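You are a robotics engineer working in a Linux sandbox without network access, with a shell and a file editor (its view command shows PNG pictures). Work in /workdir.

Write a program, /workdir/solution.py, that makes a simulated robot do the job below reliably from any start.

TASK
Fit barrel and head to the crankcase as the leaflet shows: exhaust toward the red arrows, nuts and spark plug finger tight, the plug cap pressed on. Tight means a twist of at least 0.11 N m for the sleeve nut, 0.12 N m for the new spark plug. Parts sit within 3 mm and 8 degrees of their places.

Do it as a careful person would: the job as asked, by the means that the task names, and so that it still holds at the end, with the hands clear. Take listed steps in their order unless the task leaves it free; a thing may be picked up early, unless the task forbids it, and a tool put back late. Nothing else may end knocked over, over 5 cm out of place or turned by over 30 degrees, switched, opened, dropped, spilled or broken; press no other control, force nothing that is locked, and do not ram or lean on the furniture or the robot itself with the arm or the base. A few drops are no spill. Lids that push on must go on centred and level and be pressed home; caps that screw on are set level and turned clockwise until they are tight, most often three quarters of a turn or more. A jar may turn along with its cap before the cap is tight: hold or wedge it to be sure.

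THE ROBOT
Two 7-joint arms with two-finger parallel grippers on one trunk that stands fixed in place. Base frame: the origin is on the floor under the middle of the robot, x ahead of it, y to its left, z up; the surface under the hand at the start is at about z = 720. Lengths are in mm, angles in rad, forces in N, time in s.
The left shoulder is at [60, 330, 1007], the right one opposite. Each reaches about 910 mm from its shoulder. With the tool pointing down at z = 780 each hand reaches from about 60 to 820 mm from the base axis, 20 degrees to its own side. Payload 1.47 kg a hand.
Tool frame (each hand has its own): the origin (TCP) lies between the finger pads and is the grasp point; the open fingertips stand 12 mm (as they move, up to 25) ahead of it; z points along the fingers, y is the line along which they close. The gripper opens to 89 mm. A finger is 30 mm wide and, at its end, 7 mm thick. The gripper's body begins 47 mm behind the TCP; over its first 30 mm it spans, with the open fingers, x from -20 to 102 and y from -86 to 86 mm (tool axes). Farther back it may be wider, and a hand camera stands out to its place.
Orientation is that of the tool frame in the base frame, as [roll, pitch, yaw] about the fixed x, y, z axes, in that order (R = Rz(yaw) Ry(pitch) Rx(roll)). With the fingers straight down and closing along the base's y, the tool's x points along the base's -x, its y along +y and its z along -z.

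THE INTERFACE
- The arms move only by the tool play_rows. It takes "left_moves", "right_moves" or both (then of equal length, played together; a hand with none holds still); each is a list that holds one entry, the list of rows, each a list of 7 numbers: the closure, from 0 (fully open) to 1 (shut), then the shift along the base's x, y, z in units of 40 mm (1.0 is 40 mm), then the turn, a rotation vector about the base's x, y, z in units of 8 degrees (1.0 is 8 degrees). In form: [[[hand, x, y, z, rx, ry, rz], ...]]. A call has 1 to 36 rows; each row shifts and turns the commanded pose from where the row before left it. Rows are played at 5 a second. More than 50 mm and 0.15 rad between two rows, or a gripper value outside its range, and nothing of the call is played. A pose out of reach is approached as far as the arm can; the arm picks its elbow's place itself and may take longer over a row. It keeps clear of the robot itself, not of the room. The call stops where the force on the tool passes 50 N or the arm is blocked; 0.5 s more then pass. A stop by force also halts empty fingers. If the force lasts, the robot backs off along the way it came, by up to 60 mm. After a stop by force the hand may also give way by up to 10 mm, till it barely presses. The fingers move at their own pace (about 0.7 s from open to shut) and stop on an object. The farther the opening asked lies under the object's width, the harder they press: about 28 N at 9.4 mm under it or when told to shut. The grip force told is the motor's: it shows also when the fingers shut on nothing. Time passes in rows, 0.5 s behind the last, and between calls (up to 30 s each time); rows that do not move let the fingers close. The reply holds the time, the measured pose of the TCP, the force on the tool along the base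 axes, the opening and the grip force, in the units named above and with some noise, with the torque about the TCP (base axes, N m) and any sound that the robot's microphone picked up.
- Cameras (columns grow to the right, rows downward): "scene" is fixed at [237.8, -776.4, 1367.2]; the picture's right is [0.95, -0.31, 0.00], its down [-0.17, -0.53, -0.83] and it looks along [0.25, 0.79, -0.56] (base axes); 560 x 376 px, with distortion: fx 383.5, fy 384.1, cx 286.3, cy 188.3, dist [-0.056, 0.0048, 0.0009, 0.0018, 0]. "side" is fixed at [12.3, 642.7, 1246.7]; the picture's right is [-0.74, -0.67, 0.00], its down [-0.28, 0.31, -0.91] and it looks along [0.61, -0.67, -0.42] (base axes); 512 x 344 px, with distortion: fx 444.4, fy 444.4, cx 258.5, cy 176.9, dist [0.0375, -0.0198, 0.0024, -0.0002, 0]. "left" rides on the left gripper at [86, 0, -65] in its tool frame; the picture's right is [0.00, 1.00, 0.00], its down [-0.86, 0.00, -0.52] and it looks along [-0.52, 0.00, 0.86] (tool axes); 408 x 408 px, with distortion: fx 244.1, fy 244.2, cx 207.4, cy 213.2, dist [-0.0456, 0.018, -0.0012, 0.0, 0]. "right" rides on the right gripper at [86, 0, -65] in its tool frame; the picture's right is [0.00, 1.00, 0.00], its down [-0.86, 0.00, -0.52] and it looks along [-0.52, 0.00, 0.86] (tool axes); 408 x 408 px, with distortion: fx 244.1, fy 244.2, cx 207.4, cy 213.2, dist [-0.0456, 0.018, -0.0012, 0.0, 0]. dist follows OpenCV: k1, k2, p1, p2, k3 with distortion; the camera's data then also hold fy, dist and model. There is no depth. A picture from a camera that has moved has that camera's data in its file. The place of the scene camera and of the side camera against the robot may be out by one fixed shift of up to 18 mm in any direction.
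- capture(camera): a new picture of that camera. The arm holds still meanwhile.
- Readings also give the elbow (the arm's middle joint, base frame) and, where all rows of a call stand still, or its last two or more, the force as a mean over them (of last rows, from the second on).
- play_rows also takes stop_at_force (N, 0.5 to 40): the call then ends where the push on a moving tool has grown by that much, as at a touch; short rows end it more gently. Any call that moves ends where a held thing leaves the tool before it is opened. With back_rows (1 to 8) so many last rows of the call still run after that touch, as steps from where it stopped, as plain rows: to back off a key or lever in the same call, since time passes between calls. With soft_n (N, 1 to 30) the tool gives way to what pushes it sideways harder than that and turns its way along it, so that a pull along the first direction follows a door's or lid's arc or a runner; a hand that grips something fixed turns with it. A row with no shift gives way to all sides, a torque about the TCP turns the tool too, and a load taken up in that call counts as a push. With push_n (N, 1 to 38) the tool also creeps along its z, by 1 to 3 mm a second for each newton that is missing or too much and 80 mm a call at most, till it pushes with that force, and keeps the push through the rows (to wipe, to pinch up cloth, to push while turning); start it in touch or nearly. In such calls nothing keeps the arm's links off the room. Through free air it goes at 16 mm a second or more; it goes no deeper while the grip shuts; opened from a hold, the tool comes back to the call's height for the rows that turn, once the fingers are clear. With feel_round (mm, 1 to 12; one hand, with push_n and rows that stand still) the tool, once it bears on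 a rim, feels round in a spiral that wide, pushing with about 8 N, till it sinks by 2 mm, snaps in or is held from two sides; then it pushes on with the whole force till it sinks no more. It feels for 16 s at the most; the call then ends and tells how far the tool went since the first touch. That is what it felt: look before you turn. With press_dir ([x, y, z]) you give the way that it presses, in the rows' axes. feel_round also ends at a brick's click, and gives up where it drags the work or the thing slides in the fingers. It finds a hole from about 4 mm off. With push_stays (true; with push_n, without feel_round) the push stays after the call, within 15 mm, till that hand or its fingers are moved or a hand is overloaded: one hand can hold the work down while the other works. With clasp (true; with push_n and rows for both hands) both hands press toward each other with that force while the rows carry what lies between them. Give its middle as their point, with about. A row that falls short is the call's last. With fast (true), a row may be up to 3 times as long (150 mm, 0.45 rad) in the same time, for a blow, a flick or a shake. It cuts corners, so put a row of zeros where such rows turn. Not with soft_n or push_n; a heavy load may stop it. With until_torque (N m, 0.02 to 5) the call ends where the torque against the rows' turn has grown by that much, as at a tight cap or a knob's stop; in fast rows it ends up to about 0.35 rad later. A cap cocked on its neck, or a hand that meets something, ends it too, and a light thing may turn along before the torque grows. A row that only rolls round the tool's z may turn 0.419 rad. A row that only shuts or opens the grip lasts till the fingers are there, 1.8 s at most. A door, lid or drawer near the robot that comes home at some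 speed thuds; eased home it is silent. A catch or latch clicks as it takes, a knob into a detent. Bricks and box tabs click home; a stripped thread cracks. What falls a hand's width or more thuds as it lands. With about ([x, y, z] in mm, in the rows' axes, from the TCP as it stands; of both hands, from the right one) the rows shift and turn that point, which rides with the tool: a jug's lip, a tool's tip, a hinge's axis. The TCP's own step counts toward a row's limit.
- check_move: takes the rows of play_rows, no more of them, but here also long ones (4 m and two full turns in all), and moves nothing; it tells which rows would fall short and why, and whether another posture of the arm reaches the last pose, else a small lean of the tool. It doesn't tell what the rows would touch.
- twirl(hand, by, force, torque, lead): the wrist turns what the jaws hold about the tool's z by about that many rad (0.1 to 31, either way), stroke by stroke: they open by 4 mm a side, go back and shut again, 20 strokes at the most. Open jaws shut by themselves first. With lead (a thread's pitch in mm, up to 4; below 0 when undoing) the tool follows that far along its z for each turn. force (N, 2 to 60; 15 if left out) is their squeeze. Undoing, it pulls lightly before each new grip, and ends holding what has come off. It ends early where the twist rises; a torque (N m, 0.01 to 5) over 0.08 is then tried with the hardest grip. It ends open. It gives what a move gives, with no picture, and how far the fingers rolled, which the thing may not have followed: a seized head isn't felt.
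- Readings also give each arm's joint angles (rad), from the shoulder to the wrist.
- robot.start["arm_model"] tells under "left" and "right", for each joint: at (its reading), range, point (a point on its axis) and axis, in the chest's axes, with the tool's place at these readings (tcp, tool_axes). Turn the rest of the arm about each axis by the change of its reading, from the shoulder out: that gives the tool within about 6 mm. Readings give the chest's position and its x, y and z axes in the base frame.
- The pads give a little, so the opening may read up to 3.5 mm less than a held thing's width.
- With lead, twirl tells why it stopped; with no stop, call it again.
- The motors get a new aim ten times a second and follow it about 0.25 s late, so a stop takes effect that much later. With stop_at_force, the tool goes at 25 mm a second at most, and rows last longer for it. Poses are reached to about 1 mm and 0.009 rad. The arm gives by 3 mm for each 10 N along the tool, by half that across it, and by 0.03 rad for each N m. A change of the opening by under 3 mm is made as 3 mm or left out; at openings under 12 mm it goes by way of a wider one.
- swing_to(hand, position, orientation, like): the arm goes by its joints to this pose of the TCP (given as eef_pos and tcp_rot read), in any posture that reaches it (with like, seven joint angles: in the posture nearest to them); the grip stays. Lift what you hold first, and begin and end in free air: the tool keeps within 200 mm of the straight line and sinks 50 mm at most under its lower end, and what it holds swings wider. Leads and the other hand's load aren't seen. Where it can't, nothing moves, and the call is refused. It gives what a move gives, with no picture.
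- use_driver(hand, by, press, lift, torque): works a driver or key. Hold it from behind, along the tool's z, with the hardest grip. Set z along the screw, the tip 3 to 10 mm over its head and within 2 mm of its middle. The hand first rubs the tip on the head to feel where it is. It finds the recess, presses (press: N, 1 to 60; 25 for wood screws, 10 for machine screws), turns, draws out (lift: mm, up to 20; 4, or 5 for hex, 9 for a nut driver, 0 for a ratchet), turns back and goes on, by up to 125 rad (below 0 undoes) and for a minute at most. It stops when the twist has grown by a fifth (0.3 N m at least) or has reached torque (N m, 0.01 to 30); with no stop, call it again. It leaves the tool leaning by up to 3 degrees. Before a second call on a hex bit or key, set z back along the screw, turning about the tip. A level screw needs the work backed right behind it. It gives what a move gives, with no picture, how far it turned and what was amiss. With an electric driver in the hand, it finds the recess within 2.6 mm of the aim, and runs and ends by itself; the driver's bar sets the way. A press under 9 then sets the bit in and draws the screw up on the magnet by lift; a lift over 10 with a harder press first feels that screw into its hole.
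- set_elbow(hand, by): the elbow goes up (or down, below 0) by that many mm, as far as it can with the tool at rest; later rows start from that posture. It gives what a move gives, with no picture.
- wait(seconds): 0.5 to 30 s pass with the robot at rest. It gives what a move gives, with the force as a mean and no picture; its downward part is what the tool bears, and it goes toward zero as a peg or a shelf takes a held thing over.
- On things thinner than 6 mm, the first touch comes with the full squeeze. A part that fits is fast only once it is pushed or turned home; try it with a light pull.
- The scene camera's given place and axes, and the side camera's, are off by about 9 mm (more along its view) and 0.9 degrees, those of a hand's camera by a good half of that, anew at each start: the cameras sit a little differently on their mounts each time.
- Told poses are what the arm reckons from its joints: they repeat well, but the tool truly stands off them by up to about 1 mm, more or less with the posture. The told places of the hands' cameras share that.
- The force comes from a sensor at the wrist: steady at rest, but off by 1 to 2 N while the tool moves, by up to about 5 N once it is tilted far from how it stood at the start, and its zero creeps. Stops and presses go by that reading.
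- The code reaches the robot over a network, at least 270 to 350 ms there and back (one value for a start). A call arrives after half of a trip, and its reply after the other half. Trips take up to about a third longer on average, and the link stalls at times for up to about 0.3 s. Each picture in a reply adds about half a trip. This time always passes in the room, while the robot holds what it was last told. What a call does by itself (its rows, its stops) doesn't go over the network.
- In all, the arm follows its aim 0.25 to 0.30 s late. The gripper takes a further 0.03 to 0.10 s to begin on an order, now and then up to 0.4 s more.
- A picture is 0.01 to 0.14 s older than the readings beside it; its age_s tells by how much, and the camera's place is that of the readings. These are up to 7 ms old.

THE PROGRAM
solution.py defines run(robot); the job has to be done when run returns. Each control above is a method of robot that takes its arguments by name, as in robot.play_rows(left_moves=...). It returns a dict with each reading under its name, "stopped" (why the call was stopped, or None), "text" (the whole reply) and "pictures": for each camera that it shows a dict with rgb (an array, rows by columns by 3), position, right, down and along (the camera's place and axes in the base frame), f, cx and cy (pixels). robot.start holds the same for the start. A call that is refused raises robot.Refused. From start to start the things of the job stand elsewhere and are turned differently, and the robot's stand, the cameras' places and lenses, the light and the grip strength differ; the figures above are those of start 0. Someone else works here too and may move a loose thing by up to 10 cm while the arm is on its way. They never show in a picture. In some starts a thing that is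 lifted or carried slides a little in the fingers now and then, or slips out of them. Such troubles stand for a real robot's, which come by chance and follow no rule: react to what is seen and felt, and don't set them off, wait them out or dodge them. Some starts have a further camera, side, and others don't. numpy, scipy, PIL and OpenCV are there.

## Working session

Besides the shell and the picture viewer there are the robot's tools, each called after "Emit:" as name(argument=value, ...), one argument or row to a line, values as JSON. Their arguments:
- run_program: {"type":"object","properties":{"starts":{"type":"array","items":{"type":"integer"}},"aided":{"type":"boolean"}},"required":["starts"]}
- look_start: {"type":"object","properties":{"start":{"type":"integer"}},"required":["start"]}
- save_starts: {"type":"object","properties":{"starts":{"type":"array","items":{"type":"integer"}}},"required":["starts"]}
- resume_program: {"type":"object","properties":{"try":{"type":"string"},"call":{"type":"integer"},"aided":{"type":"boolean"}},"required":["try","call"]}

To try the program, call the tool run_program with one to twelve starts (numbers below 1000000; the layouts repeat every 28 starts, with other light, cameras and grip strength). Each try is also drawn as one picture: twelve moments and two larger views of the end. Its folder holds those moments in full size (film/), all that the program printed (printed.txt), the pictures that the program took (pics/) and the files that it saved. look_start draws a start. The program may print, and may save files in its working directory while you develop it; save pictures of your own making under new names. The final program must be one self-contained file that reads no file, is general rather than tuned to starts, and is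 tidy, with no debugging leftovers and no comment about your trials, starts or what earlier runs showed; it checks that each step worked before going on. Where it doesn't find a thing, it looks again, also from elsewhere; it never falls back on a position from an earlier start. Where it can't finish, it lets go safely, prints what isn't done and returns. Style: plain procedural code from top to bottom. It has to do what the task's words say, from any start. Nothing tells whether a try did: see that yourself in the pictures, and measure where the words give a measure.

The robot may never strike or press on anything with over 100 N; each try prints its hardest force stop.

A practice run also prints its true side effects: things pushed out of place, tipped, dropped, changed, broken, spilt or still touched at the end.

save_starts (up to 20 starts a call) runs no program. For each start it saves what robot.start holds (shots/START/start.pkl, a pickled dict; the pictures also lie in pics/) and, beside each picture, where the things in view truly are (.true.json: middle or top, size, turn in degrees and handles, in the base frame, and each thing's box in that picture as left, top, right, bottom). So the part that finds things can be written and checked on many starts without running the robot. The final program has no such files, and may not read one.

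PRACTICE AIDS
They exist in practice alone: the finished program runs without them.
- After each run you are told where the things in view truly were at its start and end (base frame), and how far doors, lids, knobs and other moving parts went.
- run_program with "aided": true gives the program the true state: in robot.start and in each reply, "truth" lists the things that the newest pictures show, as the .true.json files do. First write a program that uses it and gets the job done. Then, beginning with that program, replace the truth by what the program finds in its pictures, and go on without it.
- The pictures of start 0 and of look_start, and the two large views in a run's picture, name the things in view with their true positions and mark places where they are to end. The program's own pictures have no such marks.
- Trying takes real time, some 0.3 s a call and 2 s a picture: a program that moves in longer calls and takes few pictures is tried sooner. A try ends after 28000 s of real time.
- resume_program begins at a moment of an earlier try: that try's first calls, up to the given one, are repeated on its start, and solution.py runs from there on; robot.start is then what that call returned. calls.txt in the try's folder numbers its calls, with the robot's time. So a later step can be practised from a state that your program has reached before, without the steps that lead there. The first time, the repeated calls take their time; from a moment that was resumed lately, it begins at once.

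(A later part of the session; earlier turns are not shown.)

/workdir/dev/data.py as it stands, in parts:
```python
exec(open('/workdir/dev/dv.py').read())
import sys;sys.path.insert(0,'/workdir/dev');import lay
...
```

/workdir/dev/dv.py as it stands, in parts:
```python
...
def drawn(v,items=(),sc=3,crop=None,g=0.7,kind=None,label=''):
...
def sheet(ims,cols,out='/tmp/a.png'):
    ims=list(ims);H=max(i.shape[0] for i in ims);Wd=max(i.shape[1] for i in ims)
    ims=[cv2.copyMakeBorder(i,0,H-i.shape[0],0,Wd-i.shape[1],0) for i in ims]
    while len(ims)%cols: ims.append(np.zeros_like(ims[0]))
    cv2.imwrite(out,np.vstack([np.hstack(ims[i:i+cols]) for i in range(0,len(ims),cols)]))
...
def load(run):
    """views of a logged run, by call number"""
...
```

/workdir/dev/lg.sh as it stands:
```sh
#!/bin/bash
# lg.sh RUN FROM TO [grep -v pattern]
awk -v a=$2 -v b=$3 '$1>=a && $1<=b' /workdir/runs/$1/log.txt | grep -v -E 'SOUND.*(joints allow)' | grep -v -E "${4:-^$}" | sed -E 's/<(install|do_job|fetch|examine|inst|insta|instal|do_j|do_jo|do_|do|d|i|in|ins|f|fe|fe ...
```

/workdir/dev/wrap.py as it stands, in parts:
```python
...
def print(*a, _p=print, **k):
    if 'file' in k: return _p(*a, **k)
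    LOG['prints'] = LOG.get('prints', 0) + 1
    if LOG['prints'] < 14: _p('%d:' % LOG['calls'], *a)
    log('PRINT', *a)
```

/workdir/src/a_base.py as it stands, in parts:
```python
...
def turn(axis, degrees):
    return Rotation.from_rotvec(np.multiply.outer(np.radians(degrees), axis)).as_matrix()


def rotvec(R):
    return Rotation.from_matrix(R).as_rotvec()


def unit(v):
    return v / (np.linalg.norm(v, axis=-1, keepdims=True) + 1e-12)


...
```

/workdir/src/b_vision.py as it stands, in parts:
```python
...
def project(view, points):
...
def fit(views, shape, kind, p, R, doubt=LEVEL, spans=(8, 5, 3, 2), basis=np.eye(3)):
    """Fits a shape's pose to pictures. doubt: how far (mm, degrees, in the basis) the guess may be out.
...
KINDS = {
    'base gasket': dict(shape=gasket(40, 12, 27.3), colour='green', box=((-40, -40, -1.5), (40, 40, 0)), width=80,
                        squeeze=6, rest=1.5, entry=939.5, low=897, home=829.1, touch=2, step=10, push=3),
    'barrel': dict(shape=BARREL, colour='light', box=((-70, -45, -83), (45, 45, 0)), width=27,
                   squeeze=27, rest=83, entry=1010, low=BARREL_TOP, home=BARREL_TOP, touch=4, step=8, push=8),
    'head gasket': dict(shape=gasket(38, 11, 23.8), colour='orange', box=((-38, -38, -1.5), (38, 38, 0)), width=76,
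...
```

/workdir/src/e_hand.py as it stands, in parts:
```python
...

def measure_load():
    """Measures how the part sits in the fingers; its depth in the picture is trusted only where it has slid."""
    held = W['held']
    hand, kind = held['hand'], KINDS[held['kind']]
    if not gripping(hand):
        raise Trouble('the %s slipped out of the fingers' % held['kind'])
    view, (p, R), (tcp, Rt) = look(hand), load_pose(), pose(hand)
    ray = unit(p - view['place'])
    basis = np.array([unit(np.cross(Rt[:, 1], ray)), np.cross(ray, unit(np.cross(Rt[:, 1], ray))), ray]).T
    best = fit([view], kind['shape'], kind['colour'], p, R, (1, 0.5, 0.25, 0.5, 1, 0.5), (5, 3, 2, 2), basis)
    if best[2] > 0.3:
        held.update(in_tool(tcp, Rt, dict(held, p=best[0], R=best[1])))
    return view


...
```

```bash
cd /workdir && cat > /tmp/s.py <<'E'
exec(open('/workdir/dev/dv.py').read())
def load_fit(view, kind, p, R):
    tcp, Rt = view['tool']
    ray = unit(p - view['place'])
    up = unit(np.cross(Rt[:, 1], ray))
    basis = np.array([up, np.cross(ray, up), ray]).T
    firm = fit([view], kind['shape'], kind['colour'], p, R, (1, 0.5, 0.25, 0.5, 1, 0.5), (5, 3, 2, 2), basis)
    guesses=[]
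    for down in (0,5,10):
      for angle in (0,-10,10):
        Q=turn(Rt[:,1],angle); pivot=tcp+18*Rt[:,2]
        guesses.append(fit([view], kind['shape'], kind['colour'], pivot+Q@(p-pivot)+down*Rt[:,2], Q@R, (5, 0.7, 3, 0.7, 7, 0.7), (9,5, 3, 2, 2), basis))
    return firm,max(guesses,key=lambda g:g[2])
rng=np.random.default_rng(0)
for run in ('024_start0',):
  V=load(run)
  for c,v in [(c,v) for c,v in V.items() if 'measure_load' in v['where']]:
    h=v['held'];kind=KINDS[h['kind']];tcp,Rt=v['tool'];p,R=tcp+Rt@h['p'],Rt@h['R']
    firm,wide=load_fit(v,kind,p,R);p,R=firm[:2]
    f=lambda g:'%.2f %s %.0f'%(g[2],(Rt.T@(g[0]-p))[[0,2]].round(1),np.degrees(rotvec(g[1]@R.T))@Rt[:,1])
    s='%d %-6s %.2f wide %s'%(c,h['kind'][:6],firm[2],f(wide))
    for _ in range(2):
        d=Rt@[rng.normal(0,2),0,-rng.uniform(1,6)];Q=turn(Rt[:,1],rng.normal(0,5));pivot=tcp+18*Rt[:,2]
        a,b=load_fit(v,kind,pivot+Q@(p-pivot)+d,Q@R);s+=' | %s > %s'%(f(a),f(b))
    print(s.replace('  ',' '))
E
time python /tmp/s.py
```

```text
42 base g 0.81 wide 0.81 [ 0.2 -0.2] 0 | 0.69 [ 0.8 -0.9] 1 > 0.83 [ 0.1 -0.1] 0 | 0.09 [ 0.4 -4.5] 2 > 0.81 [ 0.2 -0.3] 0
45 base g 0.82 wide 0.85 [ 0.1 -0.1] 0 | 0.24 [ 2.2 -5.5] -3 > 0.85 [ 0.2 -0.2] 0 | 0.10 [-2.4 -4.8] -0 > 0.85 [ 0.1 -0.1] 0
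226 barrel 0.81 wide 0.80 [-0.1 0.1] -0 | 0.35 [-2.1 -0.4] -6 > 0.80 [-0.2 0.1] -0 | 0.08 [-1.2 -5.7] -2 > 0.81 [-0.2 0.1] -0
229 barrel 0.74 wide 0.76 [-0.1 0.1] -0 | 0.30 [ 1.2 -2.5] -0 > 0.75 [-0.1 0.1] -0 | 0.42 [ 2.9 -3.2] 3 > 0.78 [-0.1 0.1] -0
275 head g 0.77 wide 0.76 [ 0.1 -0.1] -0 | 0.32 [ 1.3 -3.8] -4 > 0.76 [ 0.1 -0.1] 0 | 0.10 [-2.1 -4.5] 0 > 0.75 [ 0.1 -0.1] -0
278 head g 0.77 wide 0.77 [ 0.1 -0. ] 0 | 0.69 [ 0.3 -0.5] 0 > 0.75 [ 0.2 -0.2] 0 | 0.37 [ 1.8 -2.3] 2 > 0.77 [ 0.2 -0.2] 0
309 head  0.53 wide 0.57 [ 0.6 -0.4] 0 | 0.18 [-0.9 -5.7] 4 > 0.59 [ 0.7 -0.3] 1 | 0.22 [ 5.5 -2.9] 7 > 0.57 [ 0.6 -0.4] 0
312 head  0.53 wide 0.55 [ 0.4 -0.3] 0 | 0.35 [ 3.2 -2.2] 1 > 0.56 [ 0.4 -0.3] 0 | 0.18 [ 1.5 -2. ] 8 > 0.56 [ 0.4 -0.3] 0
371 washer 0.56 wide 0.59 [-1.1 1. ] -1 | 0.52 [ 4.5 -4.4] 2 > 0.61 [ 1.8 -1.8] 2 | 0.20 [-2.9 -6.2] 3 > 0.59 [-3.3 3.2] -2
374 washer 0.25 wide 0.33 [0.5 5.1] 20 | 0.23 [-2.4 -1.7] 2 > 0.39 [-2.6 8.5] 19 | 0.17 [ 0.4 -2.9] -3 > 0.33 [1.8 3.8] 20
404 washer 1.00 wide 1.00 [-0.1 0.1] -0 | 0.48 [ 0.6 -1.2] 8 > 1.00 [ 0.3 -0.3] 0 | 1.00 [ 0.6 -0.6] -1 > 1.00 [ 0.3 -0.2] 0
407 washer 0.78 wide 0.88 [ 0.2 -0.1] -1 | 0.77 [ 4.6 -4.4] 3 > 0.87 [ 4.2 -4. ] 3 | 0.17 [-5. -5.1] 3 > 0.88 [-2.2 2.1] -4
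440 washer 1.00 wide 1.00 [-0. 0.] -0 | 0.45 [ 4. -4.4] 9 > 0.97 [ 1.2 -1.1] 1 | 0.07 [-2.3 -5.8] 5 > 1.00 [-0.4 0.4] -0
443 washer 0.69 wide 0.72 [ 0.3 -0.3] -2 | 0.66 [ 1.7 -1.8] 1 > 0.72 [ 1.9 -1.9] -0 | 0.00 [-2. -3.4] -5 > 0.72 [ 0.4 -0.5] -2
492 washer 0.69 wide 0.77 [ 0.2 -0.1] -2 | 0.00 [-2.3 -5.7] 3 > 0.77 [-0.4 0.5] -2 | 0.46 [ 4.1 -4.7] 8 > 0.79 [ 4.7 -4.5] 2
495 washer 0.52 wide 0.48 [-0.8 0.9] -3 | 0.25 [-0.9 -5.4] -2 > 0.50 [0.9 0.8] -14 | 0.16 [-0.2 -0.9] 5 > 0.47 [-2.8 7.3] 22
561 nut  0.74 wide 0.74 [-0.3 0.2] -1 | 0.00 [-0.7 -5.6] -7 > 0.76 [ 0.2 -0.4] -2 | 0.00 [-2. -4.7] 5 > 0.74 [ 0. -0.3] -3
564 nut  0.94 wide 0.94 [-0.2 0.3] 1 | 0.56 [ 1.9 -1.8] 4 > 0.97 [ 0.2 -0.4] -2 | 0.90 [-0.5 0.6] 3 > 0.94 [-0.4 0.5] 2
644 nut  0.83 wide 0.83 [-0.4 0.3] -1 | 0.00 [-5.2 -1.6] -3 > 0.81 [-0.6 0.4] -1 | 0.00 [ 0.1 -5.1] 1 > 0.83 [-0.2 0.1] -1
648 nut  0.92 wide 0.92 [ 0. -0.] 0 | 0.68 [ 2.1 -1.4] 7 > 0.92 [ 0.1 -0.2] -1 | 0.53 [ 2.5 -2.3] 6 > 0.89 [ 0.5 -0.2] 3
720 nut  0.65 wide 0.94 [ 1.5 -0.8] -12 | 0.63 [ 2.9 -2.7] 0 > 1.00 [ 1.5 -0.9] -12 | 0.19 [-3.7 -5.8] -4 > 0.88 [ 1.2 -0.8] -10
723 nut  0.91 wide 0.94 [-0.2 0.6] 3 | 0.00 [-3.4 -4.1] -3 > 0.89 [-0.1 0.3] 2 | 0.00 [-1.8 -3.7] 1 > 0.94 [ 0.1 -0.2] -1
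803 nut  0.91 wide 0.94 [ 0.3 -0.6] -4 | 0.66 [ 2.4 -3.3] -0 > 0.94 [ 0.5 -0.6] -2 | 0.49 [ 3. -2.7] 6 > 0.94 [ 0.2 -0.1] 0
806 nut  0.97 wide 0.97 [ 0.6 -0.7] -2 | 0.00 [-4.4 -5.2] 2 > 0.97 [ 0.4 -0.4] -1 | 0.52 [ 2.9 -3.8] 2 > 1.00 [ 0.9 -1. ] -2
904 plug  0.66 wide 0.73 [-0.1 0.3] -0 | 0.43 [-0.9 -2.2] -9 > 0.73 [0.1 0.1] -1 | 0.43 [ 1. -3.1] 5 > 0.76 [-0.  0.1] 0
908 plug  0.38 wide 0.40 [ 0.4 -1.4] 9 | 0.23 [ 0.2 -0.7] -4 > 0.40 [-0.2 -0.3] 5 | 0.40 [-0.4 0.5] -7 > 0.42 [-0.1 0.1] -1
1017 cap  0.49 wide 0.83 [-2.7 2.1] 2 | 0.62 [ 0.2 -3.1] -6 > 0.83 [-2.8 2.1] -0 | 0.00 [-4.3 -5.2] -2 > 0.83 [-2.7 2.1] 1
1020 cap  0.51 wide 0.83 [-2.7 1.9] -4 | 0.41 [ 0.3 -1.5] 9 > 0.81 [-2.5 1.7] -0 | 0.62 [ 0.2 -3.1] -7 > 0.88 [-2.8 2. ] -3
real	0m13.877s
user	0m13.566s
sys	0m0.266s
```

```bash
cd /workdir && sed -n '1,/^rng/p' /tmp/s.py > /tmp/s0.py && cat > /tmp/v.py <<'E'
exec(open('/tmp/s0.py').read())
V=load('024_start0');ims=[]
for c in (720,723,1017,1020,374):
    v=V[c];h=v['held'];kind=KINDS[h['kind']];tcp,Rt=v['tool'];p,R=tcp+Rt@h['p'],Rt@h['R']
    firm,wide=load_fit(v,kind,p,R)
    u,w=project(v,p)
    ims.append([drawn(v,[(kind['shape'],a,b)],sc=3,crop=(66,u,w),label=str(c)) for a,b in ((p,R),wide[:2])])
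sheet([i[0] for i in ims]+[i[1] for i in ims],5)
E
python /tmp/v.py;  W=120 dev/lg.sh 024_start0 700 730 'settle|swing' | cut -d' ' -f2,4-
```

```text
702 look left look_at<examine_rod
707 . pl r [520.5 -160.4 792.8] F [0. -0.7 0.5] T 0.01 w88.8/0 jaws<go<look_at<examine_rod<ex 
708 look right look_at<examine_rod
708 fit brass 2 [515.8 -164.7 741.] moved [-0.7 -1.1 2.] [-5.3 -1.1 -0.] score 0.94 fit_rod<examine_rod
708 fit brass 2 [515.8 -164.7 741.] moved [-0.4 -1.3 5.] [9.5 -21. 1.1] score 0.93 fit_rod<examine_rod
708 fit brass 2 [515.8 -164.7 740.9] moved [-0.4 -1.3 4.9] [-19.9 18.2 -1.3] score 0.94 fit_rod<examine_rod
708 fit brass 2 [517.7 -163.6 741.7] moved [0.3 0.8 -7.3] [12.5 -4.2 -7.] score 0.46 fit_rod<examine_rod
708 fit brass 2 [516.8 -163.8 739.] moved [1. 0.9 0.] [-0. -0. -0.4] score 0.77 fit_rod<examine_rod
710 . pl l [249.6 561.1 1097.3] F [-0.3 0.2 0.1] T -0.01 w30.4/0 jaws<go<take 
714 look left take
714 fit brass 1 [515.7 -165.4 739.] moved [-1. -1.6 0.] [-0. 0. 0.3] score 0.93 take
716 . pl l [501.3 -176.5 779.4] F [-0.3 0.2 -0.5] T -0.03 w30.4/0 slide<take 
717 . pl l [500.6 -176.4 761.5] F [-0.5 0.1 -0.5] T -0.03 w30.4/0 slide<take 
718 . pl l [500.6 -176.4 761.6] F [-0.4 0.1 -0.5] T -0.06 w16.0/28 jaws<take 
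719 . pl l [501.8 -175.2 784.2] F [-0.5 0.1 -0.9] T -0.06 w16.0/28 take 
720 look left measure_load<put_on
720 fit brass 1 [517. -164. 761.6] moved [0.2 0.1 0.] [0.1 -0.1 -0.] score 0.65 measure_load<put_on
723 look left measure_load<put_on
723 fit brass 1 [515.8 1.7 969.1] moved [-0.1 0. -0.2] [0. 0. -0.] score 0.91 measure_load<put_on
723 fit light 1 [544.8 -23.2 902.8] moved [2. 1.5 0.] [0. 0. 0.] score 0.38 put_on
```

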